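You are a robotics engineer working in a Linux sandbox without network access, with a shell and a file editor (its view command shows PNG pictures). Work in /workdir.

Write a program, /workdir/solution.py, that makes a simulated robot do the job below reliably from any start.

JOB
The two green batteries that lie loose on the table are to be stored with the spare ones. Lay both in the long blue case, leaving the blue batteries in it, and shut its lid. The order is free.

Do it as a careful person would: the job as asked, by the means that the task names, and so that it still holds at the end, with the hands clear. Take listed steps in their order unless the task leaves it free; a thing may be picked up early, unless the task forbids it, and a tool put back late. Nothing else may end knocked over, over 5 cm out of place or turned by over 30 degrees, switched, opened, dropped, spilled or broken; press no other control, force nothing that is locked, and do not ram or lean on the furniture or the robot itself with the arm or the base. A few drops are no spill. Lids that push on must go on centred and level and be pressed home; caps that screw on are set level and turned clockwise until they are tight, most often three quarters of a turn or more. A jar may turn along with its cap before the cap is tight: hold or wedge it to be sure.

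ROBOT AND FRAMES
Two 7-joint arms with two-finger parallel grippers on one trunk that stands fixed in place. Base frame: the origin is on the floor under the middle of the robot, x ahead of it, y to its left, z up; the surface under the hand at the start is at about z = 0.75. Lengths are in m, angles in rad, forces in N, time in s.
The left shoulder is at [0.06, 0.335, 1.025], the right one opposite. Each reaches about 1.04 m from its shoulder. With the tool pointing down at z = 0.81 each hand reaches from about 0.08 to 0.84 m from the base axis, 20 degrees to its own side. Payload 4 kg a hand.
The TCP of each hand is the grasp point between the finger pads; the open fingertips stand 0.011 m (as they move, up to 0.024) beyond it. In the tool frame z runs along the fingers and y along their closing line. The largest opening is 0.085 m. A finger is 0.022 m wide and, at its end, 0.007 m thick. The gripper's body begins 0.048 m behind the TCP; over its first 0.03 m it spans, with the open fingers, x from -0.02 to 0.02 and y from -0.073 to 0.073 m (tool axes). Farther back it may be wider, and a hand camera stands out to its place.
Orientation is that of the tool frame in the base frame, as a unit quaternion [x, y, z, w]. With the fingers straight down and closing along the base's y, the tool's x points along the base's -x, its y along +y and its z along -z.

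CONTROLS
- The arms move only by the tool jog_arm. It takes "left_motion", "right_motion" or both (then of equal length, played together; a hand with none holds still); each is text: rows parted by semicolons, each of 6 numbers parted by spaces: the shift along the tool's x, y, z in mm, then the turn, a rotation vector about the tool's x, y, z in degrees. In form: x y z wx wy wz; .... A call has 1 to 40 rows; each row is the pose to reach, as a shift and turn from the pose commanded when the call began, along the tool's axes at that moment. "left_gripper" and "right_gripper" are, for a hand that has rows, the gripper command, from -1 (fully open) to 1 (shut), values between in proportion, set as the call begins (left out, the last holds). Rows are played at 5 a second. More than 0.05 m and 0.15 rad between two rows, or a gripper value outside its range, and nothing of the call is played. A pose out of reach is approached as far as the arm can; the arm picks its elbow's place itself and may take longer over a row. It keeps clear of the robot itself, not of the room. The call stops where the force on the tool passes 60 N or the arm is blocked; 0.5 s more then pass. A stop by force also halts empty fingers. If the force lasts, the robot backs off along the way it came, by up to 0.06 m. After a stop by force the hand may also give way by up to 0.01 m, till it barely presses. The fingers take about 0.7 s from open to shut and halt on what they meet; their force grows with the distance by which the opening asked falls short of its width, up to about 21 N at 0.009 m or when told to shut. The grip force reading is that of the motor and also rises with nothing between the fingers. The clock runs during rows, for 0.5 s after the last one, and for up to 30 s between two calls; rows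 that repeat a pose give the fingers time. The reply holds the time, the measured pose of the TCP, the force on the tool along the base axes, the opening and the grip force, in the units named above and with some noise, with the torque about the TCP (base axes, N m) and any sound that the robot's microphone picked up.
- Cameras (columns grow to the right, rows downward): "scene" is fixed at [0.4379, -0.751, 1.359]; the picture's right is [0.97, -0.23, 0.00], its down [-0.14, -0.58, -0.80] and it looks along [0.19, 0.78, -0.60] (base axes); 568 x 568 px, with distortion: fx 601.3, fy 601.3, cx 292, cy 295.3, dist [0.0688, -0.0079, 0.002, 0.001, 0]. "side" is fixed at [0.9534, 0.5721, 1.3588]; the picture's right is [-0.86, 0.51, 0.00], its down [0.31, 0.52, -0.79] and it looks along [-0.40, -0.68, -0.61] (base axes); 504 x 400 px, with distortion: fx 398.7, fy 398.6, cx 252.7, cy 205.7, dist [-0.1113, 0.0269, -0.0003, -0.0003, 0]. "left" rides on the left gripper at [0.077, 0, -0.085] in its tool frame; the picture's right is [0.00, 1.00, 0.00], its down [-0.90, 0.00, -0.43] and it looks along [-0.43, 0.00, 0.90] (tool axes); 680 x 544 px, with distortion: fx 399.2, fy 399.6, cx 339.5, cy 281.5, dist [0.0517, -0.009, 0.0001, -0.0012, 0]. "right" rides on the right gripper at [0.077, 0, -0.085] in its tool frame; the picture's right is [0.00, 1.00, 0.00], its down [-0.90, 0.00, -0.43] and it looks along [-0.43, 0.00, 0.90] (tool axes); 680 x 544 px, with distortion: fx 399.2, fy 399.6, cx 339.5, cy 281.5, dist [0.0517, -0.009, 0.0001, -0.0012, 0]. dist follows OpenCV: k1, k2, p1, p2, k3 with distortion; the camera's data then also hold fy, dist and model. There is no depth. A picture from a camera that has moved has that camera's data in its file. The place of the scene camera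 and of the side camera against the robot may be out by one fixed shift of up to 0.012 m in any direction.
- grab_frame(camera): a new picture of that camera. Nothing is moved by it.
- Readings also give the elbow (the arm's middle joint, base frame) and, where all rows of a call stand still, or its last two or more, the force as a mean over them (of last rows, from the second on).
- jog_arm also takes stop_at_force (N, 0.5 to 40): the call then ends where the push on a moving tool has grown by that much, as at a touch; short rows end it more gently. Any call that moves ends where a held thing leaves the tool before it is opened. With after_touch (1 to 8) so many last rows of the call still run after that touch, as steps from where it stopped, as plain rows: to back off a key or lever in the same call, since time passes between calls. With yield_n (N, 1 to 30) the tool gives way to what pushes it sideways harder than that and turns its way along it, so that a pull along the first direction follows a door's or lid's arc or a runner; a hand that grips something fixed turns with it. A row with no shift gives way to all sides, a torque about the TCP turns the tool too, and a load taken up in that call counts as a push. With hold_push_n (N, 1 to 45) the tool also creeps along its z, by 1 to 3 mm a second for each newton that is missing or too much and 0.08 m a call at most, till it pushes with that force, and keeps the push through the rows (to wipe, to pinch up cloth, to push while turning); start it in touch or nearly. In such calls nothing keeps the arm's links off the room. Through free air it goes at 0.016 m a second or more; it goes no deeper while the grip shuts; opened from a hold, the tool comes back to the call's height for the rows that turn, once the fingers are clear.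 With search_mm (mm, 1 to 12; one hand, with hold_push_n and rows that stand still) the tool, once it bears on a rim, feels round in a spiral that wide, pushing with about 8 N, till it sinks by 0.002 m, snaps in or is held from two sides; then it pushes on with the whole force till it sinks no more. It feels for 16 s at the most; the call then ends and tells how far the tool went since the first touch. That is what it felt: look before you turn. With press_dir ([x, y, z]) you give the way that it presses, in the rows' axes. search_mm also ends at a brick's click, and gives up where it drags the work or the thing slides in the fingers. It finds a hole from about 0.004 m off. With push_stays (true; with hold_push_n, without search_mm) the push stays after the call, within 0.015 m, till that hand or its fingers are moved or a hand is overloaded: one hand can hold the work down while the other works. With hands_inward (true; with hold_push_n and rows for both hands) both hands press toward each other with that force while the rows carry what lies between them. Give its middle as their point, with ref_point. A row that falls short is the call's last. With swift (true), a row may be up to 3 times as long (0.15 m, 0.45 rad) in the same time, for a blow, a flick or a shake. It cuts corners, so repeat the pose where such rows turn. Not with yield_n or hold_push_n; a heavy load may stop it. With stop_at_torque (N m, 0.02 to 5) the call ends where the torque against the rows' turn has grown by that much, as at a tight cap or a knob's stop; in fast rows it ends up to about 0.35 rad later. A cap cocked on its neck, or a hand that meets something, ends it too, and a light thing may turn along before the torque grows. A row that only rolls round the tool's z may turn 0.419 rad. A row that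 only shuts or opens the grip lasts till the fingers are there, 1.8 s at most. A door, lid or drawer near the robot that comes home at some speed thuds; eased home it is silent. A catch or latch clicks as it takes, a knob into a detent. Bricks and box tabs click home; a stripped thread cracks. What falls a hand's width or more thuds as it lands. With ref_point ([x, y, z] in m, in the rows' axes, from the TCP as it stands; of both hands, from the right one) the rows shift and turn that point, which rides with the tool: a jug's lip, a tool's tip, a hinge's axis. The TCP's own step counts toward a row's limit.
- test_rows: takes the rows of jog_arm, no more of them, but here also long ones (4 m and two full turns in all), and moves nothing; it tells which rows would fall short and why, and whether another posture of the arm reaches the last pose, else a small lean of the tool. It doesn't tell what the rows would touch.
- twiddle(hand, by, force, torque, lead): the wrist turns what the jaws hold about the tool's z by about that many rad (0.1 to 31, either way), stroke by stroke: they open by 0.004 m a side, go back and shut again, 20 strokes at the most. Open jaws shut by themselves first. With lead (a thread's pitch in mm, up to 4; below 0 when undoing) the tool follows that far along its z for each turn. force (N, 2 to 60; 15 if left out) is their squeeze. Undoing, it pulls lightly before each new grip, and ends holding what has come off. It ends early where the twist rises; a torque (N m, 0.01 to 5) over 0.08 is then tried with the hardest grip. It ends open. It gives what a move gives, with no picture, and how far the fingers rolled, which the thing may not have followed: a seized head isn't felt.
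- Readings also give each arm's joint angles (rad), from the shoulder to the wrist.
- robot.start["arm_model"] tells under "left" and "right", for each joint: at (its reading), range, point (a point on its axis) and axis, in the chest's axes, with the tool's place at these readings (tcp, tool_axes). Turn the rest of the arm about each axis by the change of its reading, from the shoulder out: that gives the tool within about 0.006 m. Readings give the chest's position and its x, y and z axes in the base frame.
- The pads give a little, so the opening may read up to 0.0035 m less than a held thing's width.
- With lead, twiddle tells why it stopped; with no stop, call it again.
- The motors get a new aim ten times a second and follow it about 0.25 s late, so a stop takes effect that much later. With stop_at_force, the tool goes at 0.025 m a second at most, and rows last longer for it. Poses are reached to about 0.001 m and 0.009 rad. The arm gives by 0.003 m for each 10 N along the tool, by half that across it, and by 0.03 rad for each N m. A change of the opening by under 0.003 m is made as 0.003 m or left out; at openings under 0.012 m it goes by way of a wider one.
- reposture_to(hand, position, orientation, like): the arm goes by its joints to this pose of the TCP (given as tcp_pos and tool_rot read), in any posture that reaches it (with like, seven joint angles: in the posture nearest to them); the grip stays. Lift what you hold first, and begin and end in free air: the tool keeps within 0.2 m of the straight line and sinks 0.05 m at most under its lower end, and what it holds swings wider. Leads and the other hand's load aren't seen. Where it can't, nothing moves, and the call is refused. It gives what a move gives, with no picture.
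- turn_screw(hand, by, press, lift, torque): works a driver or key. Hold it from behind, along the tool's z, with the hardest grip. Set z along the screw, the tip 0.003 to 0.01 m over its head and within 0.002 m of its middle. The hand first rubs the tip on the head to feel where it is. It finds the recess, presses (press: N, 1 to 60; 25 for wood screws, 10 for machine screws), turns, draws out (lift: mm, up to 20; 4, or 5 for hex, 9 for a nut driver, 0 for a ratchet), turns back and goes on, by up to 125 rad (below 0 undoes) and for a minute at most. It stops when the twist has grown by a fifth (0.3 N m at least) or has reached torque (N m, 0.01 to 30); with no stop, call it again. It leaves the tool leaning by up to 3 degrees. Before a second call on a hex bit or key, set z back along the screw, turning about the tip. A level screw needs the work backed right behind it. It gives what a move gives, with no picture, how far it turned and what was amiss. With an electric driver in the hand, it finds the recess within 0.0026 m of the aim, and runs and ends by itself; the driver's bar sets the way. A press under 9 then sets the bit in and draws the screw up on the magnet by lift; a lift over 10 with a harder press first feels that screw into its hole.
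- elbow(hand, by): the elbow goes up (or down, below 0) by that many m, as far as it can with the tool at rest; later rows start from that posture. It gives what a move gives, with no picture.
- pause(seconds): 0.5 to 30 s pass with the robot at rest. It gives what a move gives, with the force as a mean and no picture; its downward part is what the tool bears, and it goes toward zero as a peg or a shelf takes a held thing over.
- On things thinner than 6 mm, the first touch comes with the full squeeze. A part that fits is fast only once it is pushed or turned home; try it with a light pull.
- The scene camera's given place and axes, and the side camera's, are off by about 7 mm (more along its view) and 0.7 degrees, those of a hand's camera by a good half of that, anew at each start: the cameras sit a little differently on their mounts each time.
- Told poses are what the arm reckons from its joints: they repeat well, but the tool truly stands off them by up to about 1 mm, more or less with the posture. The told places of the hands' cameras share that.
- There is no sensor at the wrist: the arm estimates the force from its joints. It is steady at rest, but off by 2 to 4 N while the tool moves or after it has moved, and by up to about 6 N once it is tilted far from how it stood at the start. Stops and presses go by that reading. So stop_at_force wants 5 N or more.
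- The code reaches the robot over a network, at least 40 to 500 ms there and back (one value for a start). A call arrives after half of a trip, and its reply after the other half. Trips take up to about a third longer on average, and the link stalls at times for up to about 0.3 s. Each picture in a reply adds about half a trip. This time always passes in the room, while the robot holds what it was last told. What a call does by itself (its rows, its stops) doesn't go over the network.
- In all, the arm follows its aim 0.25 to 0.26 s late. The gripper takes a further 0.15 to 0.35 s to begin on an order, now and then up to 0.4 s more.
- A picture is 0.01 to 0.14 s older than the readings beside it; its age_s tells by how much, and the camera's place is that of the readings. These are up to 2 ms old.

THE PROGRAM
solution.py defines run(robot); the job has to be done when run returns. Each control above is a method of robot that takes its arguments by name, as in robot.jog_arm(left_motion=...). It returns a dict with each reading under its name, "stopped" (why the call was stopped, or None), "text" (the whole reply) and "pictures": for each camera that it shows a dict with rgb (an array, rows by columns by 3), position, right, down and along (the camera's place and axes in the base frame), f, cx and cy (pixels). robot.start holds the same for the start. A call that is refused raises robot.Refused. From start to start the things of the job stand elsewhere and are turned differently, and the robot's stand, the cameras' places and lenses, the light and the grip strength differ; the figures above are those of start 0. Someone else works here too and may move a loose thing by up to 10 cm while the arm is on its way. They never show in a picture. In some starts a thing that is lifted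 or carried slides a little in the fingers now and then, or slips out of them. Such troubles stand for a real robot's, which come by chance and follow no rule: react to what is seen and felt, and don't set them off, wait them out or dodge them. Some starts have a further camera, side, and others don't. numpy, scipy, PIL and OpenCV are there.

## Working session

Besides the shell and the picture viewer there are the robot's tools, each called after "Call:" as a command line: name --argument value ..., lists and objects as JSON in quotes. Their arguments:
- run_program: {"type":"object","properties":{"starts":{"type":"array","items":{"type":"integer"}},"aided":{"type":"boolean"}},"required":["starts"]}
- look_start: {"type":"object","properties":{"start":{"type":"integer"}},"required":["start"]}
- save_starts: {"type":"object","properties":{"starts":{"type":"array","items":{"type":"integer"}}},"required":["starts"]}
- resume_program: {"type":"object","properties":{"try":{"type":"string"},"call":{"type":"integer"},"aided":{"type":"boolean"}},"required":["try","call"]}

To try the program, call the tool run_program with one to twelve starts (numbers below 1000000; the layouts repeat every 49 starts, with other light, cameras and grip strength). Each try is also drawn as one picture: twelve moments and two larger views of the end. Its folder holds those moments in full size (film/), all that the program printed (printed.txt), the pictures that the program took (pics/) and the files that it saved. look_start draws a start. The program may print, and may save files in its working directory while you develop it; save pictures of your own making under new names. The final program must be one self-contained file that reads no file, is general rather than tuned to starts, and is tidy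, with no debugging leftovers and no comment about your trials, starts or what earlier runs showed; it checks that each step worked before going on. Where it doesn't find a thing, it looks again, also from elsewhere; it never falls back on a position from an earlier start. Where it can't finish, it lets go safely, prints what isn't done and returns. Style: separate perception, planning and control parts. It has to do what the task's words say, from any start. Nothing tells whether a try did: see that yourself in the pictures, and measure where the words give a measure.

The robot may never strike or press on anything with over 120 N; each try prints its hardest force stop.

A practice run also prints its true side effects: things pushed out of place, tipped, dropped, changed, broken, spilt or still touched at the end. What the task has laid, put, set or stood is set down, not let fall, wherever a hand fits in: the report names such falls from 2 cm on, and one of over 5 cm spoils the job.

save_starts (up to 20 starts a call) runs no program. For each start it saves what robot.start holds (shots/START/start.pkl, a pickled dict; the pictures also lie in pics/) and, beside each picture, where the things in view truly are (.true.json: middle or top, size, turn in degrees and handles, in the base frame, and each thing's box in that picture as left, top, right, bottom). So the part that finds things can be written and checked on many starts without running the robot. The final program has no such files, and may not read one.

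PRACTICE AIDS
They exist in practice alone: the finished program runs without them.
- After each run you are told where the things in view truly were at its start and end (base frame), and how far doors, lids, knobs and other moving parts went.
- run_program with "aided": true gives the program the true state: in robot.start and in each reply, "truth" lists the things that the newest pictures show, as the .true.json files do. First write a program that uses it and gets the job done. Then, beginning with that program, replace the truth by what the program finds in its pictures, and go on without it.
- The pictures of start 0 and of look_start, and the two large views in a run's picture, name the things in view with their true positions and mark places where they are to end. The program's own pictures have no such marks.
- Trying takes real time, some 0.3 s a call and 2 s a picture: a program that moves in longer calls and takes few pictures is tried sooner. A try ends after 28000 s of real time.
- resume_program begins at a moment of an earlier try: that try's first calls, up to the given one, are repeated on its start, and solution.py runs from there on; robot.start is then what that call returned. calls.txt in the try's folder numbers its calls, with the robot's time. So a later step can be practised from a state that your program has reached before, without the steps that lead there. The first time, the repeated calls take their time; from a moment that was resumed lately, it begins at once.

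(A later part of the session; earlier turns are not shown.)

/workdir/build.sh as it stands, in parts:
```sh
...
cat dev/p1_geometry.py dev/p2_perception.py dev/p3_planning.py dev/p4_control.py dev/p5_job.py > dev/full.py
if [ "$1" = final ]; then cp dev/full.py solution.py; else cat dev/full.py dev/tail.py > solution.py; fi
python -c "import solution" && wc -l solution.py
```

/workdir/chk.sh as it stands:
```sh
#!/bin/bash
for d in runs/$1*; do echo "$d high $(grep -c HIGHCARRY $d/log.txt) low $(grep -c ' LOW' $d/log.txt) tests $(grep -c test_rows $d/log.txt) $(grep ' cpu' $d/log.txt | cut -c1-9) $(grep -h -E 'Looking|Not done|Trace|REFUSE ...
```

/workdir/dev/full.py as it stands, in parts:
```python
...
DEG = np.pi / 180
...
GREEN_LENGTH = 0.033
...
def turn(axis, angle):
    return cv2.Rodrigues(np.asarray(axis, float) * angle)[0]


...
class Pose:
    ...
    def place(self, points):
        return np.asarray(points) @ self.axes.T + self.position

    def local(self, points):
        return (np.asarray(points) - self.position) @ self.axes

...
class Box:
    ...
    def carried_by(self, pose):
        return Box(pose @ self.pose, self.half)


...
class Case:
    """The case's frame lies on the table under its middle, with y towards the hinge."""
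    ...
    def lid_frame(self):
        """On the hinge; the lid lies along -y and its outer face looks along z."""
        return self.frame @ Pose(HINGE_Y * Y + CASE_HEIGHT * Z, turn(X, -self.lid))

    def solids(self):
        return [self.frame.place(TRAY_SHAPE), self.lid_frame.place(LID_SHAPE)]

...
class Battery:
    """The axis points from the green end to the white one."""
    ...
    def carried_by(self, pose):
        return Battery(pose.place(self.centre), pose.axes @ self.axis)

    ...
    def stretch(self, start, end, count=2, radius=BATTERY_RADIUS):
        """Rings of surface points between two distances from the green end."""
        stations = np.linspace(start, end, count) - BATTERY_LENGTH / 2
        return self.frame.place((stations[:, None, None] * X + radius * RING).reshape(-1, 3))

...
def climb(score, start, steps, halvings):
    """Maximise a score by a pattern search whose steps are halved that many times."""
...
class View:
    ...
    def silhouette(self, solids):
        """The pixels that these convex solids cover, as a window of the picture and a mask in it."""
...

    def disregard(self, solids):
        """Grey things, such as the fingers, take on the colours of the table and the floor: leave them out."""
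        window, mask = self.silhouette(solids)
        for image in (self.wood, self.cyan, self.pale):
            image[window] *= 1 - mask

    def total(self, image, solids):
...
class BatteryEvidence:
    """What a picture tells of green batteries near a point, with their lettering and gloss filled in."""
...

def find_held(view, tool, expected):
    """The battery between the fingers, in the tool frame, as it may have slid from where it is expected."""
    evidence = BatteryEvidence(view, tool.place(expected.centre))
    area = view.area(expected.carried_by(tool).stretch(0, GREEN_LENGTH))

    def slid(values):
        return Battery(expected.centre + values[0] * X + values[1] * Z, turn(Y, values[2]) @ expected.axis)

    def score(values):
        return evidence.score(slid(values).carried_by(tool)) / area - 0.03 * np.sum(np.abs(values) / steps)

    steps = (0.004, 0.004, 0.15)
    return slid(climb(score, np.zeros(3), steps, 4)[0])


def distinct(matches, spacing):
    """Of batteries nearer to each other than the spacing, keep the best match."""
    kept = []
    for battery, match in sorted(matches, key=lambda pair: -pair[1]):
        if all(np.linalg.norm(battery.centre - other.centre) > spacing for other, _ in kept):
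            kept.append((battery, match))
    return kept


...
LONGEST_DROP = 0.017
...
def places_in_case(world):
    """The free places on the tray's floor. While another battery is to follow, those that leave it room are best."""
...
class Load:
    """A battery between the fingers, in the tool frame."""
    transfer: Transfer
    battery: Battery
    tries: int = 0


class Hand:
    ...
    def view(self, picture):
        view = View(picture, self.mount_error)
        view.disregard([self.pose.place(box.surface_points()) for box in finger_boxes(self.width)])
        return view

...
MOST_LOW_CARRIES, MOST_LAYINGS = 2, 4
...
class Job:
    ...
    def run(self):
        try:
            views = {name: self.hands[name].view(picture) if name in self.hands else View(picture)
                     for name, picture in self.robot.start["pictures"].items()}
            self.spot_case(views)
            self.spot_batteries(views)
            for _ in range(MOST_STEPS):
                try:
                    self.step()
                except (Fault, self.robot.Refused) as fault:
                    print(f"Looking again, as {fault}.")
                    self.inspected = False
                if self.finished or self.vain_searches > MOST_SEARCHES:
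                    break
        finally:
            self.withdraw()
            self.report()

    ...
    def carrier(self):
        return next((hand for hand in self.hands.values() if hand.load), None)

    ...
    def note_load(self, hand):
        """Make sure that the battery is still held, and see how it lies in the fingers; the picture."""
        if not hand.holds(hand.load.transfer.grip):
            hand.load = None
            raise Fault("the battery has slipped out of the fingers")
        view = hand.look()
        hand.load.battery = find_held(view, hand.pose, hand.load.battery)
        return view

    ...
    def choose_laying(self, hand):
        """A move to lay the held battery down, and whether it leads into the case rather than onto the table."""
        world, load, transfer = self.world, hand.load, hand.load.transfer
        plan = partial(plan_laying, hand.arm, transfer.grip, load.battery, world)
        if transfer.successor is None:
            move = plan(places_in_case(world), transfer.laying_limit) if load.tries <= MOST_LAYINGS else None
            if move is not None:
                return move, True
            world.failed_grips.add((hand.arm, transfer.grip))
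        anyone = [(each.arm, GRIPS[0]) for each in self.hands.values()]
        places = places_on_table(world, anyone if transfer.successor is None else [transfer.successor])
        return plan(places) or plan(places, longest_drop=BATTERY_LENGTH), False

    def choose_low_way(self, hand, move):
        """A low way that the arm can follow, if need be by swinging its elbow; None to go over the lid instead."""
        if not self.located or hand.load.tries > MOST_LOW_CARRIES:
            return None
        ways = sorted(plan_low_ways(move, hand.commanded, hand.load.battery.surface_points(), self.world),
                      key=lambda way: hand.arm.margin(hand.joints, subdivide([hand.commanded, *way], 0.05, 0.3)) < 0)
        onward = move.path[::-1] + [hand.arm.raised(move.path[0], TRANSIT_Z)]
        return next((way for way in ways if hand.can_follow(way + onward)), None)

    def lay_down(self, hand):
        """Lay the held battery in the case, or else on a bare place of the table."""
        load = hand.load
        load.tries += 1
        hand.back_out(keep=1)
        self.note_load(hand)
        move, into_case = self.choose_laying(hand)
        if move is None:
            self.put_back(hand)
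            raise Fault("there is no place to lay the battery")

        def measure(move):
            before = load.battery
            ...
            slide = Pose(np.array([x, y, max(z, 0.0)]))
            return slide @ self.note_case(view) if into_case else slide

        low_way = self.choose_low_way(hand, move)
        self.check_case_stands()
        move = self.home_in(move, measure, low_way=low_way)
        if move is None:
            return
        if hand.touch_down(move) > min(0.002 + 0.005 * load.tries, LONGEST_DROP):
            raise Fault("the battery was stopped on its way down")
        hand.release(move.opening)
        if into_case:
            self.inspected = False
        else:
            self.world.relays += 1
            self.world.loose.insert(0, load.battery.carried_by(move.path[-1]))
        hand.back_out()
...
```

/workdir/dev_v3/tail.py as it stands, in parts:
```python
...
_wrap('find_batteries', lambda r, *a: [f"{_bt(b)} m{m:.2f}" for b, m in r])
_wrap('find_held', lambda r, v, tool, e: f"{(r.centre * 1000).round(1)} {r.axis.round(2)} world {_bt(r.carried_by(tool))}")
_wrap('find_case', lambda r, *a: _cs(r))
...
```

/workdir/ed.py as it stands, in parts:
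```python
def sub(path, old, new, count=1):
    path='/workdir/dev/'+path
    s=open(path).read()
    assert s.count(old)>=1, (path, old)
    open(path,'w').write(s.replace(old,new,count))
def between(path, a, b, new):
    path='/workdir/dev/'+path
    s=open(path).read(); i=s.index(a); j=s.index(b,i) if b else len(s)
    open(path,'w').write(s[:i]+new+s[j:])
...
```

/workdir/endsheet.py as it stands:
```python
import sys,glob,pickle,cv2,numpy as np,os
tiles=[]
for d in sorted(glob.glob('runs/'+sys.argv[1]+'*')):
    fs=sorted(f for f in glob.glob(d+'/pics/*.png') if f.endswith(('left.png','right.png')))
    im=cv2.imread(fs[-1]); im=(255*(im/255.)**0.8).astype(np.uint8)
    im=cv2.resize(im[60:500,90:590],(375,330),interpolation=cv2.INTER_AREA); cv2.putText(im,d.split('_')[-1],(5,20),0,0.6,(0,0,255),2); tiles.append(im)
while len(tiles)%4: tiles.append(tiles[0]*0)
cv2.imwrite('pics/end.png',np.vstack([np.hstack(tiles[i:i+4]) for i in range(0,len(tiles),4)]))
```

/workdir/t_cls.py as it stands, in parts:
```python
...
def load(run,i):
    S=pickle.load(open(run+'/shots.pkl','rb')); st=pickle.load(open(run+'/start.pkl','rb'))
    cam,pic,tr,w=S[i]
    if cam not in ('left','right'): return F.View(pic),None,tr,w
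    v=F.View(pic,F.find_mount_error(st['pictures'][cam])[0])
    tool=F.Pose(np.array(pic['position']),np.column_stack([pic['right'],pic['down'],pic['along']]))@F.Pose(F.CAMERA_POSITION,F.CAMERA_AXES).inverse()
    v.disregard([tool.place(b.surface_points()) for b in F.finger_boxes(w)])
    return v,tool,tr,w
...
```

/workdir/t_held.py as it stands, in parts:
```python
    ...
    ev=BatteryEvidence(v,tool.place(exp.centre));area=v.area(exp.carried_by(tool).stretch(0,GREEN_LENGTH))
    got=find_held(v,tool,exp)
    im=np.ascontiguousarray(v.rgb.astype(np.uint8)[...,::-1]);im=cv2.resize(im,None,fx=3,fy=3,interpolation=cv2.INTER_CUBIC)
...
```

View /workdir/pics/held.png

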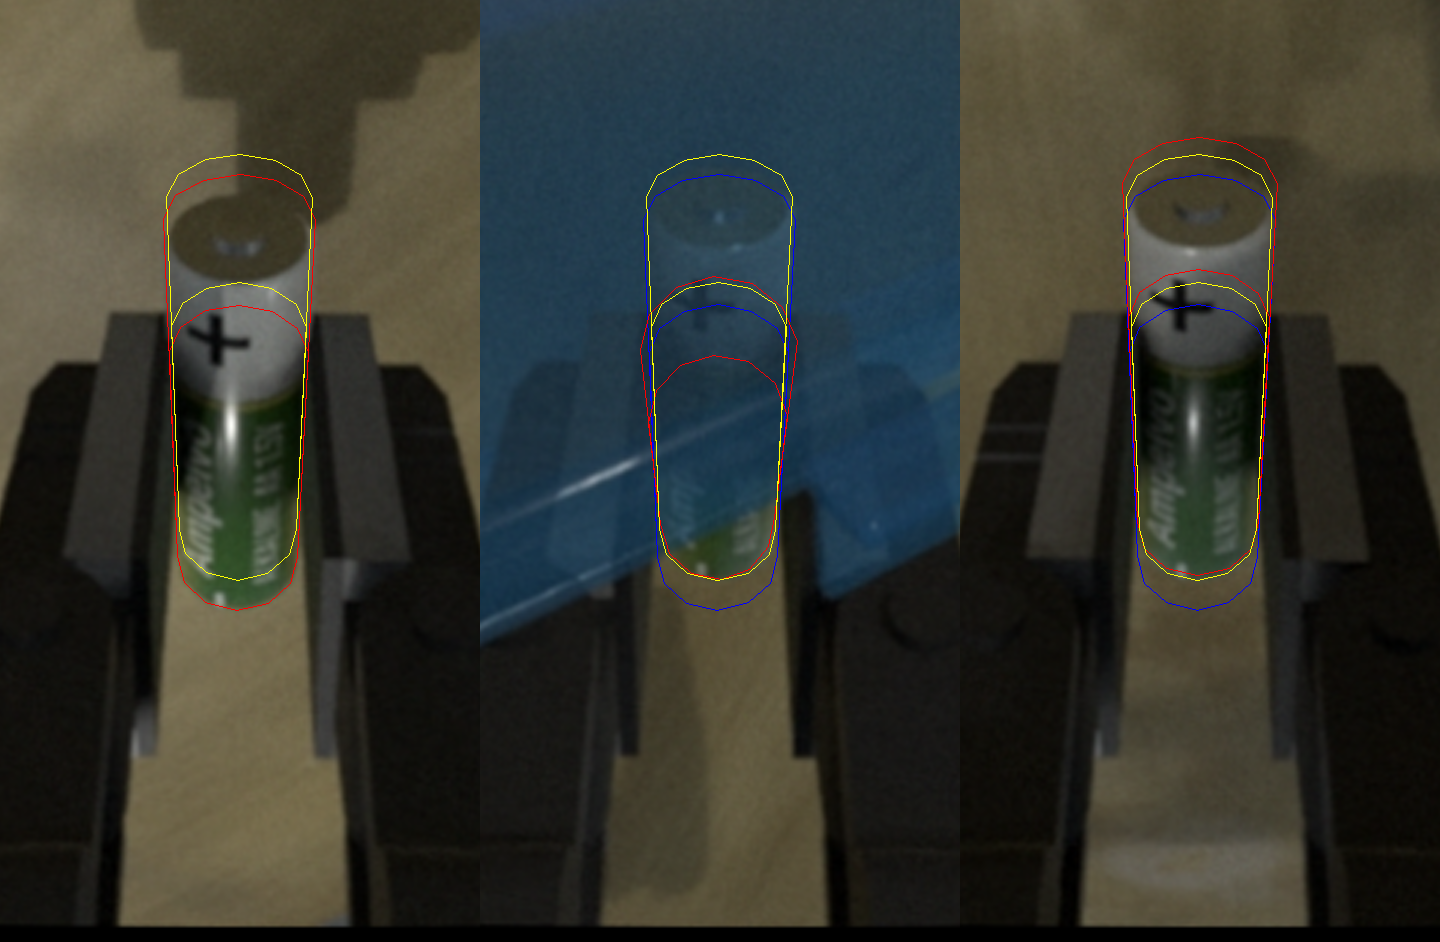

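```bash
cd /workdir && python - <<'EOF'
from ed import *
sub(Q,'''    def disregard(self, solids):
        """Grey things, such as the fingers, take on the colours of the table and the floor: leave them out."""
        window, mask = self.silhouette(solids)
        for image in (self.wood, self.cyan, self.pale):
            image[window] *= 1 - mask
''','''    def blank(self, images, solids):
        window, mask = self.silhouette(solids)
        for image in images:
            image[window] *= 1 - mask

    def disregard(self, solids):
        """Grey things, such as the fingers, take on the colours of the table and the floor: leave them out."""
        self.blank((self.wood, self.cyan, self.pale), solids)
''')
between(Q,'def find_held(','def distinct(','''def find_held(view, tool, expected, case):
    """The battery between the fingers, in the tool frame, as it may have slid from where it is expected.

    What shows through the lid is left out, and in doubt a slide towards the fingertips is assumed."""
    evidence = BatteryEvidence(view, tool.place(expected.centre))
    area = view.area(expected.carried_by(tool).stretch(0, GREEN_LENGTH))
    if np.prod(case.lid_frame.local([view.camera.position, tool.place(expected.centre)])[:, 2]) < 0:
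        view.blank((evidence.body, evidence.cap), case.solids()[1:])

    def slid(values):
        return Battery(expected.centre + values[0] * X + values[1] * Z, turn(Y, values[2]) @ expected.axis)

    def score(values):
        return evidence.score(slid(values).carried_by(tool)) / area - 0.03 * np.sum(np.abs(values) / steps)

    steps = (0.002, 0.004, 0.1)
    return slid(max((climb(score, (0, depth, 0), steps, 4) for depth in (0, 0.004)), key=lambda fit: fit[1])[0])


''')
sub(J,'find_held(view, hand.pose, hand.load.battery)','find_held(view, hand.pose, hand.load.battery, self.world.case)')
sub(C,'    tries: int = 0\n','    setbacks: int = 0\n')
sub(J,'''                    self.inspected = False
                if self.finished''','''                    self.inspected = False
                    if self.carrier:
                        self.carrier.load.setbacks += 1
                if self.finished''')
sub(J,'''        if transfer.successor is None:
            move = plan(places_in_case(world), transfer.laying_limit) if load.tries <= MOST_LAYINGS else None
            if move is not None:
''','''        if transfer.successor is None and (hand.arm, transfer.grip) not in world.failed_grips:
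            move = plan(places_in_case(world), transfer.laying_limit) if load.setbacks < MOST_LAYINGS else None
            if move is not None:
''')
sub(J,'hand.load.tries > MOST_LOW_CARRIES','hand.load.setbacks >= MOST_LOW_CARRIES')
sub(J,'        load.tries += 1\n','')
sub(J,'min(0.002 + 0.005 * load.tries, LONGEST_DROP)','min(0.007 + 0.005 * load.setbacks, LONGEST_DROP)')
s=open('dev/tail.py').read().replace("lambda r, v, tool, e:","lambda r, v, tool, e, c:");open('dev/tail.py','w').write(s)
s=open('t_held.py').read().replace("find_held(v,tool,exp)","find_held(v,tool,exp,Case(0.8236,0.0789,35.2*DEG,89.1*DEG))");open('t_held.py','w').write(s)
EOF
./build.sh && awk 'length>120' dev/full.py; grep -n "tries" dev/full.py dev/inject.py; python t_held.py; cat dev/inject.py
```

```text
1730 solution.py
[ 0.      -0.00225  0.00275] 0.7520024
8 [ 0.3  0.  20.5] [ 0.99  0.   -0.17] 0.832
8 [ 0.3  0.  20.5] [ 0.99  0.   -0.17] 0.832
8 [ 0.3  0.  25. ] [ 0.99  0.   -0.17] 0.614
10 [ 0.3  0.  20.5] [ 0.99  0.   -0.17] -0.25
10 [ 0.3  0.  25.2] [ 0.99  0.   -0.17] -0.202
10 [ 0.3  0.  25. ] [ 0.99  0.   -0.17] -0.202
13 [ 0.3  0.  20.5] [ 0.99  0.   -0.17] 0.474
13 [ 1.3  0.  24.5] [ 0.99  0.   -0.17] 0.823
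13 [ 0.3  0.  25. ] [ 0.99  0.   -0.17] 0.783


# ---- development: emulated troubles (not part of the final program)
_MODES = MODES_HERE
_RUN2 = run
def run(robot):
    rng = np.random.default_rng(int(abs(robot.start['left_tcp_pos'][0] * 1e4 + robot.start['right_tcp_pos'][1] * 1e7)))
    mode = _MODES[rng.integers(len(_MODES))]
    nth = [int(rng.integers(2))]
    def due():
        nth[0] -= 1
        return nth[0] == -1
    def shift():
        return rng.uniform(0.025, 0.1) * heading(rng.uniform(0, 6.28)), rng.uniform(-0.4, 0.4)
    def move_case(job):
        d, a = shift(); w = job.world
        w.case = replace(w.case, x=w.case.x + d[0], y=w.case.y + d[1], yaw=w.case.yaw + a)
        if job.watch: c = job.watch.case; job.watch.case = replace(c, x=c.x + d[0], y=c.y + d[1], yaw=c.yaw + a)
        print('INJECT case belief', d.round(3), round(a, 2))
    print('mode', mode, nth)
    if mode == 'battery':
        f = Job.fetch
        def fetch(self, b):
            if due():
                d, a = shift(); b.centre = b.centre + d; b.axis = turn(Z, 3 * a) @ b.axis; print('INJECT battery belief', d.round(3))
            return f(self, b)
        Job.fetch = fetch
    if mode in ('case_inspect', 'case_lay', 'case_shut'):
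        name = {'case_inspect': 'inspect_case', 'case_lay': 'lay_down', 'case_shut': 'shut_lid'}[mode]
        if mode == 'case_shut': nth[0] = 0
        f = getattr(Job, name)
        def g(self, *a):
            if due(): move_case(self)
            return f(self, *a)
        setattr(Job, name, g)
    if mode == 'slip':
        f = Hand.thread
        def thread(self, path):
            if self.load and len(path) > 1 and due():
                k = int(rng.integers(0, len(path) + 1)); f(self, path[:k]); print('INJECT slip at leg', k, 'of', len(path))
                for g in (-0.6, 1.0):
                    self._read(self.robot.jog_arm(**{self.name + '_motion': '0 0 0 0 0 0', self.name + '_gripper': g}))
                return f(self, path[k:])
            return f(self, path)
        Hand.thread = thread
    if mode == 'soft':
        f = Hand.jog; nth[0] = 0
        def jog(self, path, opening=None, step=0.03, stop_at_force=None):
            if step == 0.0015 and due(): print('INJECT no press'); return True
            return f(self, path, opening, step, stop_at_force)
        Hand.jog = jog
    _RUN2(robot)
```

Call:
run_program --starts '[49031,49033,49034,49035,49036,49037,49038,49039,49040,49041,49042,49043]'

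```text
start 49031: the program ran to its end; ended at 242 s after 100 calls; force stops 0; side effects: none; picture: runs/022_start49031/film.png
truly, at the start (base frame, m): remote battery middle [0.658, 0.016, 0.757], turned -77.0 degrees; blue case top [0.824, 0.078, 0.754], turned 35.0 degrees; remote battery middle [0.598, 0.123, 0.757], turned -48.0 degrees; blue case lid middle [0.803, 0.108, 0.809], turned to 79.9 degrees (shut 0.0, open 95.0); new battery middle [0.769, 0.055, 0.761], turned -141.0 degrees; new battery middle [0.774, 0.038, 0.761], turned 34.0 degrees; new battery middle [0.782, 0.024, 0.761], turned 37.0 degrees; blue case middle [0.824, 0.078, 0.76], turned 35.0 degrees
truly, at the end (base frame, m): remote battery middle [0.869, 0.106, 0.761], turned -114.0 degrees; blue case top [0.824, 0.078, 0.754], turned 35.0 degrees; remote battery middle [0.835, 0.084, 0.761], turned 124.0 degrees; blue case lid middle [0.825, 0.077, 0.775], turned to -0.0 degrees (shut 0.0, open 95.0)
truly, parts that move: blue case lid turns from 0 (shut) to 95 (open) degrees: 79.9 at the start, -0 to 90.3 on the way, -0 at the end; pink case lid turns from 0 (shut) to 95 (open) degrees: -0 at the start, -0 to -0 on the way, -0 at the end
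Done: both green batteries lie in the case and its lid is shut.

start 49033: the program ran to its end; ended at 159 s after 84 calls; force stops 0; side effects: none; picture: runs/022_start49033/film.png
truly, at the start (base frame, m): remote battery middle [0.855, -0.086, 0.757], turned 112.0 degrees; blue case top [0.68, -0.022, 0.754], turned -125.0 degrees; remote battery middle [0.788, 0.331, 0.757], turned 76.0 degrees; blue case lid middle [0.71, -0.043, 0.809], turned to 79.9 degrees (shut 0.0, open 95.0); blue case middle [0.68, -0.022, 0.76], turned -125.0 degrees; new battery middle [0.724, 0.018, 0.761], turned 59.0 degrees; new battery middle [0.702, 0.043, 0.761], turned -123.0 degrees; new battery middle [0.713, 0.033, 0.761], turned -126.0 degrees
truly, at the end (base frame, m): remote battery middle [0.645, -0.044, 0.761], turned 56.0 degrees; blue case top [0.68, -0.022, 0.754], turned -125.0 degrees; remote battery middle [0.671, -0.057, 0.761], turned 55.0 degrees; blue case lid middle [0.679, -0.022, 0.775], turned to -0.0 degrees (shut 0.0, open 95.0)
truly, parts that move: blue case lid turns from 0 (shut) to 95 (open) degrees: 79.9 at the start, -0 to 79.9 on the way, -0 at the end; pink case lid turns from 0 (shut) to 95 (open) degrees: -0 at the start, -0 to -0 on the way, -0 at the end
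Done: both green batteries lie in the case and its lid is shut.

start 49034: the program ran to its end; ended at 172 s after 81 calls; force stops 0; side effects: none; picture: runs/022_start49034/film.png
truly, at the start (base frame, m): remote battery middle [0.804, -0.249, 0.757], turned -125.0 degrees; blue case top [0.646, -0.188, 0.754], turned 176.0 degrees; remote battery middle [0.691, 0.225, 0.757], turned -137.0 degrees; blue case lid middle [0.643, -0.224, 0.809], turned to 79.9 degrees (shut 0.0, open 95.0); blue case middle [0.646, -0.188, 0.76], turned 176.0 degrees; new battery middle [0.703, -0.205, 0.761], turned 0.0 degrees; new battery middle [0.71, -0.189, 0.761], turned 175.0 degrees; new battery middle [0.713, -0.173, 0.761], turned 178.0 degrees
truly, at the end (base frame, m): remote battery middle [0.587, -0.186, 0.761], turned 101.0 degrees; blue case top [0.646, -0.188, 0.754], turned 176.0 degrees; remote battery middle [0.629, -0.187, 0.761], turned 101.0 degrees; blue case lid middle [0.646, -0.187, 0.775], turned to -0.0 degrees (shut 0.0, open 95.0)
truly, parts that move: blue case lid turns from 0 (shut) to 95 (open) degrees: 79.9 at the start, -0 to 79.9 on the way, -0 at the end; pink case lid turns from 0 (shut) to 95 (open) degrees: -0 at the start, -0 to -0 on the way, -0 at the end
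Done: both green batteries lie in the case and its lid is shut.

start 49035: the program ran to its end; ended at 149 s after 81 calls; force stops 0; side effects: none; picture: runs/022_start49035/film.png
truly, at the start (base frame, m): remote battery middle [0.711, -0.196, 0.757], turned 92.0 degrees; blue case top [0.784, -0.062, 0.754], turned -149.0 degrees; remote battery middle [0.672, 0.247, 0.757], turned -113.0 degrees; blue case lid middle [0.802, -0.093, 0.809], turned to 79.9 degrees (shut 0.0, open 95.0); blue case middle [0.784, -0.062, 0.76], turned -149.0 degrees; new battery middle [0.83, -0.011, 0.761], turned -147.0 degrees; new battery middle [0.837, -0.026, 0.761], turned -150.0 degrees; new battery middle [0.84, -0.043, 0.761], turned 35.0 degrees
truly, at the end (base frame, m): remote battery middle [0.734, -0.094, 0.761], turned -59.0 degrees; blue case top [0.784, -0.062, 0.754], turned -149.0 degrees; remote battery middle [0.779, -0.065, 0.761], turned 151.0 degrees; blue case lid middle [0.784, -0.061, 0.775], turned to -0.0 degrees (shut 0.0, open 95.0)
truly, parts that move: blue case lid turns from 0 (shut) to 95 (open) degrees: 79.9 at the start, -0 to 79.9 on the way, -0 at the end; tester cradle spring slides from 0 (shut) to 6 (open) mm: -0 at the start, -0 to -0 on the way, -0 at the end; test button slides from 0 (shut) to 3 (open) mm: -0 at the start, -0 to -0 on the way, -0 at the end; pink case lid turns from 0 (shut) to 95 (open) degrees: -0 at the start, -0 to -0 on the way, -0 at the end
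Done: both green batteries lie in the case and its lid is shut.

start 49036: the program ran to its end; ended at 276 s after 124 calls; force stops 0; side effects: none; picture: runs/022_start49036/film.png
truly, at the start (base frame, m): remote battery middle [0.858, -0.227, 0.757], turned -106.0 degrees; blue case top [0.771, 0.081, 0.754], turned 89.0 degrees; remote battery middle [0.573, 0.234, 0.757], turned -15.0 degrees; blue case lid middle [0.735, 0.082, 0.809], turned to 79.9 degrees (shut 0.0, open 95.0); blue case middle [0.771, 0.081, 0.76], turned 89.0 degrees
truly, at the end (base frame, m): remote battery middle [0.761, 0.124, 0.761], turned -91.0 degrees; blue case top [0.771, 0.081, 0.754], turned 89.0 degrees; remote battery middle [0.787, 0.124, 0.761], turned -90.0 degrees; blue case lid middle [0.772, 0.081, 0.775], turned to -0.0 degrees (shut 0.0, open 95.0)
truly, parts that move: blue case lid turns from 0 (shut) to 95 (open) degrees: 79.9 at the start, -0 to 92.5 on the way, -0 at the end; pink case lid turns from 0 (shut) to 95 (open) degrees: -0 at the start, -0 to -0 on the way, -0 at the end; clear case lid turns from 0 (shut) to 95 (open) degrees: -0 at the start, -0 to -0 on the way, -0 at the end; tester cradle spring slides from 0 (shut) to 6 (open) mm: -0 at the start, -0 to -0 on the way, -0 at the end; test button slides from 0 (shut) to 3 (open) mm: -0 at the start, -0 to -0 on the way, -0 at the end; tester needle turns from -50 (shut) to 50 (open) degrees: -50 at the start, -50 to -50 on the way, -50 at the end
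Done: both green batteries lie in the case and its lid is shut.

start 49037: the program ran to its end; ended at 218 s after 103 calls; force stops 0; side effects: none; picture: runs/022_start49037/film.png
truly, at the start (base frame, m): remote battery middle [0.599, -0.088, 0.757], turned 166.0 degrees; blue case top [0.58, -0.197, 0.754], turned -6.0 degrees; remote battery middle [0.693, 0.359, 0.757], turned -103.0 degrees; blue case lid middle [0.584, -0.161, 0.809], turned to 79.9 degrees (shut 0.0, open 95.0); new battery middle [0.512, -0.21, 0.761], turned -4.0 degrees; new battery middle [0.516, -0.194, 0.761], turned -7.0 degrees; new battery middle [0.524, -0.178, 0.761], turned 178.0 degrees; blue case middle [0.58, -0.197, 0.76], turned -6.0 degrees
truly, at the end (base frame, m): remote battery middle [0.622, -0.217, 0.761], turned -6.0 degrees; blue case top [0.58, -0.197, 0.754], turned -6.0 degrees; remote battery middle [0.618, -0.184, 0.761], turned -5.0 degrees; blue case lid middle [0.58, -0.198, 0.775], turned to -0.0 degrees (shut 0.0, open 95.0); new battery middle [0.512, -0.21, 0.761], turned -4.0 degrees; new battery middle [0.516, -0.194, 0.761], turned -7.0 degrees
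truly, parts that move: blue case lid turns from 0 (shut) to 95 (open) degrees: 79.9 at the start, -0 to 79.9 on the way, -0 at the end; test button slides from 0 (shut) to 3 (open) mm: -0 at the start, -0 to -0 on the way, -0 at the end; pink case lid turns from 0 (shut) to 95 (open) degrees: -0 at the start, -0 to -0 on the way, -0 at the end
Done: both green batteries lie in the case and its lid is shut.

start 49038: the program ran to its end; ended at 135 s after 80 calls; force stops 0; side effects: none; picture: runs/022_start49038/film.png
truly, at the start (base frame, m): remote battery middle [0.702, -0.28, 0.757], turned 127.0 degrees; blue case top [0.611, -0.145, 0.754], turned 89.0 degrees; remote battery middle [0.588, 0.025, 0.757], turned -91.0 degrees; blue case lid middle [0.575, -0.144, 0.809], turned to 79.9 degrees (shut 0.0, open 95.0); new battery middle [0.597, -0.203, 0.761], turned -87.0 degrees; new battery middle [0.614, -0.209, 0.761], turned 88.0 degrees; new battery middle [0.63, -0.212, 0.761], turned 91.0 degrees; blue case middle [0.611, -0.145, 0.76], turned 89.0 degrees
truly, at the end (base frame, m): remote battery middle [0.611, -0.128, 0.761], turned 14.0 degrees; blue case top [0.612, -0.145, 0.754], turned 89.0 degrees; remote battery middle [0.611, -0.088, 0.761], turned 179.0 degrees; blue case lid middle [0.613, -0.145, 0.775], turned to -0.0 degrees (shut 0.0, open 95.0)
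truly, parts that move: blue case lid turns from 0 (shut) to 95 (open) degrees: 79.9 at the start, -0 to 79.9 on the way, -0 at the end; pink case lid turns from 0 (shut) to 95 (open) degrees: -0 at the start, -0 to -0 on the way, -0 at the end
Done: both green batteries lie in the case and its lid is shut.

start 49039: the program ran to its end; ended at 222 s after 124 calls; force stops 0; side effects: none; picture: runs/022_start49039/film.png
truly, at the start (base frame, m): remote battery middle [0.673, 0.032, 0.757], turned 89.0 degrees; blue case top [0.765, -0.162, 0.754], turned 35.0 degrees; remote battery middle [0.827, 0.204, 0.757], turned -20.0 degrees; blue case lid middle [0.744, -0.133, 0.809], turned to 79.9 degrees (shut 0.0, open 95.0); new battery middle [0.715, -0.202, 0.761], turned 34.0 degrees; new battery middle [0.722, -0.216, 0.761], turned 37.0 degrees; new battery middle [0.71, -0.185, 0.761], turned -141.0 degrees
truly, at the end (base frame, m): remote battery middle [0.788, -0.161, 0.761], turned 34.0 degrees; blue case top [0.765, -0.162, 0.754], turned 35.0 degrees; remote battery middle [0.772, -0.139, 0.761], turned -145.0 degrees; blue case lid middle [0.766, -0.163, 0.775], turned to -0.0 degrees (shut 0.0, open 95.0)
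truly, parts that move: blue case lid turns from 0 (shut) to 95 (open) degrees: 79.9 at the start, -0 to 88.4 on the way, -0 at the end; pink case lid turns from 0 (shut) to 95 (open) degrees: -0 at the start, -0 to -0 on the way, -0 at the end
Done: both green batteries lie in the case and its lid is shut.

start 49040: the program ran to its end; ended at 202 s after 111 calls; force stops 0; side effects: none; picture: runs/022_start49040/film.png
truly, at the start (base frame, m): remote battery middle [0.928, -0.196, 0.757], turned -51.0 degrees; blue case top [0.789, -0.038, 0.754], turned -46.0 degrees; remote battery middle [0.837, 0.409, 0.757], turned -25.0 degrees; blue case lid middle [0.815, -0.013, 0.809], turned to 79.9 degrees (shut 0.0, open 95.0); new battery middle [0.729, -0.004, 0.761], turned -44.0 degrees; new battery middle [0.742, 0.005, 0.761], turned -47.0 degrees; new battery middle [0.758, 0.013, 0.761], turned 138.0 degrees; blue case middle [0.789, -0.038, 0.76], turned -46.0 degrees
truly, at the end (base frame, m): remote battery middle [0.792, -0.068, 0.761], turned -46.0 degrees; blue case top [0.789, -0.039, 0.754], turned -46.0 degrees; remote battery middle [0.818, -0.051, 0.761], turned -46.0 degrees; blue case lid middle [0.789, -0.039, 0.775], turned to -0.0 degrees (shut 0.0, open 95.0)
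truly, parts that move: blue case lid turns from 0 (shut) to 95 (open) degrees: 79.9 at the start, -0 to 79.9 on the way, -0 at the end; pink case lid turns from 0 (shut) to 95 (open) degrees: -0 at the start, -0 to -0 on the way, -0 at the end; tester cradle spring slides from 0 (shut) to 6 (open) mm: -0 at the start, -0 to -0 on the way, -0 at the end; test button slides from 0 (shut) to 3 (open) mm: -0 at the start, -0 to -0 on the way, -0 at the end; tester needle turns from -50 (shut) to 50 (open) degrees: -50 at the start, -50 to -50 on the way, -50 at the end; reverse button slides from 0 (shut) to 2 (open) mm: -0 at the start, -0 to -0 on the way, -0 at the end; clear case lid turns from 0 (shut) to 95 (open) degrees: -0 at the start, -0 to -0 on the way, -0 at the end
Done: both green batteries lie in the case and its lid is shut.

start 49041: the program ran to its end; ended at 183 s after 81 calls; force stops 0; side effects: none; picture: runs/022_start49041/film.png
truly, at the start (base frame, m): remote battery middle [0.737, -0.312, 0.757], turned -122.0 degrees; blue case top [0.641, 0.078, 0.754], turned -161.0 degrees; remote battery middle [0.797, 0.006, 0.757], turned -103.0 degrees; blue case lid middle [0.653, 0.044, 0.809], turned to 79.9 degrees (shut 0.0, open 95.0); blue case middle [0.641, 0.078, 0.76], turned -161.0 degrees; new battery middle [0.697, 0.119, 0.761], turned -159.0 degrees; new battery middle [0.7, 0.103, 0.761], turned -162.0 degrees; new battery middle [0.7, 0.085, 0.761], turned 23.0 degrees
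truly, at the end (base frame, m): remote battery middle [0.604, 0.057, 0.761], turned -161.0 degrees; blue case top [0.641, 0.078, 0.754], turned -161.0 degrees; remote battery middle [0.611, 0.085, 0.761], turned -161.0 degrees; blue case lid middle [0.641, 0.079, 0.775], turned to -0.0 degrees (shut 0.0, open 95.0)
truly, parts that move: blue case lid turns from 0 (shut) to 95 (open) degrees: 79.9 at the start, -0 to 79.9 on the way, -0 at the end; tester cradle spring slides from 0 (shut) to 6 (open) mm: -0 at the start, -0 to -0 on the way, -0 at the end
Done: both green batteries lie in the case and its lid is shut.

start 49042: the program ran to its end; ended at 185 s after 105 calls; force stops 0; side effects: none; picture: runs/022_start49042/film.png
truly, at the start (base frame, m): remote battery middle [0.705, -0.319, 0.757], turned 155.0 degrees; blue case top [0.792, 0.078, 0.754], turned 133.0 degrees; remote battery middle [0.623, -0.017, 0.757], turned -151.0 degrees; blue case lid middle [0.765, 0.053, 0.809], turned to 79.9 degrees (shut 0.0, open 95.0); blue case middle [0.792, 0.078, 0.76], turned 133.0 degrees; new battery middle [0.822, 0.026, 0.761], turned -43.0 degrees; new battery middle [0.838, 0.034, 0.761], turned 132.0 degrees; new battery middle [0.851, 0.043, 0.761], turned 135.0 degrees
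truly, at the end (base frame, m): remote battery middle [0.789, 0.085, 0.761], turned 57.0 degrees; blue case top [0.793, 0.078, 0.754], turned 133.0 degrees; remote battery middle [0.757, 0.121, 0.761], turned 42.0 degrees; blue case lid middle [0.793, 0.078, 0.775], turned to -0.0 degrees (shut 0.0, open 95.0)
truly, parts that move: blue case lid turns from 0 (shut) to 95 (open) degrees: 79.9 at the start, -0 to 79.9 on the way, -0 at the end; pink case lid turns from 0 (shut) to 95 (open) degrees: -0 at the start, -0 to -0 on the way, -0 at the end; reverse button slides from 0 (shut) to 2 (open) mm: -0 at the start, -0 to -0 on the way, -0 at the end; forward button slides from 0 (shut) to 2 (open) mm: -0 at the start, -0 to -0 on the way, -0 at the end; tester cradle spring slides from 0 (shut) to 6 (open) mm: -0 at the start, -0 to -0 on the way, -0 at the end; test button slides from 0 (shut) to 3 (open) mm: -0 at the start, -0 to -0 on the way, -0 at the end
Done: both green batteries lie in the case and its lid is shut.

start 49043: the program ran to its end; ended at 198 s after 80 calls; force stops 0; side effects: none; picture: runs/022_start49043/film.png
truly, at the start (base frame, m): remote battery middle [0.913, 0.009, 0.757], turned -129.0 degrees; blue case top [0.652, 0.253, 0.754], turned 174.0 degrees; remote battery middle [0.683, 0.139, 0.757], turned -55.0 degrees; blue case lid middle [0.648, 0.217, 0.809], turned to 79.9 degrees (shut 0.0, open 95.0); blue case middle [0.652, 0.253, 0.76], turned 174.0 degrees; new battery middle [0.72, 0.266, 0.761], turned 176.0 degrees; new battery middle [0.708, 0.234, 0.761], turned -2.0 degrees; new battery middle [0.716, 0.25, 0.761], turned 173.0 degrees
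truly, at the end (base frame, m): remote battery middle [0.61, 0.25, 0.761], turned 174.0 degrees; blue case top [0.652, 0.253, 0.754], turned 174.0 degrees; remote battery middle [0.622, 0.274, 0.761], turned -5.0 degrees; blue case lid middle [0.652, 0.254, 0.775], turned to -0.0 degrees (shut 0.0, open 95.0)
truly, parts that move: blue case lid turns from 0 (shut) to 95 (open) degrees: 79.9 at the start, -0 to 79.9 on the way, -0 at the end; reverse button slides from 0 (shut) to 2 (open) mm: -0 at the start, -0 to -0 on the way, -0 at the end; forward button slides from 0 (shut) to 2 (open) mm: -0 at the start, -0 to -0 on the way, -0 at the end; pink case lid turns from 0 (shut) to 95 (open) degrees: -0 at the start, -0 to -0 on the way, -0 at the end; clear case lid turns from 0 (shut) to 95 (open) degrees: -0 at the start, -0 to -0 on the way, -0 at the end
Done: both green batteries lie in the case and its lid is shut.
```

```bash
cd /workdir && ./chk.sh 022; grep -E 'find_held|home_in|plan_transfer' runs/022_start49031/log.txt | cut -c1-200; python endsheet.py 022
```

```text
runs/022_start49031 high 0 low 2 tests 2  cpu 24.7 
runs/022_start49033 high 0 low 2 tests 2  cpu 8.07 
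runs/022_start49034 high 0 low 2 tests 2  cpu 8.55 
runs/022_start49035 high 0 low 2 tests 2  cpu 8.11 
runs/022_start49036 high 0 low 3 tests 3  cpu 36.7 
runs/022_start49037 high 0 low 3 tests 3  cpu 23.5 
runs/022_start49038 high 0 low 2 tests 2  cpu 13.5 
runs/022_start49039 high 0 low 3 tests 3  cpu 38.6 
runs/022_start49040 high 0 low 3 tests 3  cpu 11.6 
runs/022_start49041 high 0 low 2 tests 2  cpu 15.1 
runs/022_start49042 high 0 low 3 tests 3  cpu 25.1 
runs/022_start49043 high 0 low 2 tests 2  cpu 9.63 
 plan_transfer: None (3.4s)
 home_in left cost 0.7 goal [0.8149 0.0569 0.8486] tilt 24 reach 0.686 
 plan_transfer: pitch -10 ends False over 0.0 limit 6.7 left cost 0.5 goal [0.5985 0.1224 0.7772] tilt 10 reach 0.628 (5.1s)
 home_in left cost 0.5 goal [0.5985 0.1224 0.7772] tilt 10 reach 0.628 
 find_held: [ 0.   0.  20.5] [ 0.99  0.   -0.17] world [0.5987 0.123  0.7847] y-48 (0.1s)
 home_in left cost 3.7 goal [0.8213 0.0785 0.7852] tilt 30 reach 0.711 LOW
 find_held: [ 0.   0.  20.8] [ 0.99  0.   -0.17] world [0.8301 0.084  0.7954] y125 (0.0s)
 plan_transfer: pitch 47 ends False over 0.0 limit 7.7 right cost 1.4 goal [0.6582 0.0087 0.7759] tilt 47 reach 0.660 (9.3s)
 home_in right cost 1.4 goal [0.6582 0.0087 0.7759] tilt 47 reach 0.660 
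 find_held: [-7.5  0.  20.3] [-0.71  0.   -0.71] world [0.6579 0.0148 0.7844] y-77 (0.1s)
 home_in right cost 4.8 goal [0.8613 0.0957 0.7832] tilt 55 reach 0.698 LOW
 find_held: [-7.3  0.  20.3] [-0.71  0.   -0.71] world [0.8696 0.1058 0.7938] y-114 (0.0s)
 home_in left cost 0.5 goal [0.775  0.1441 0.857 ] tilt 34 reach 0.576 
```

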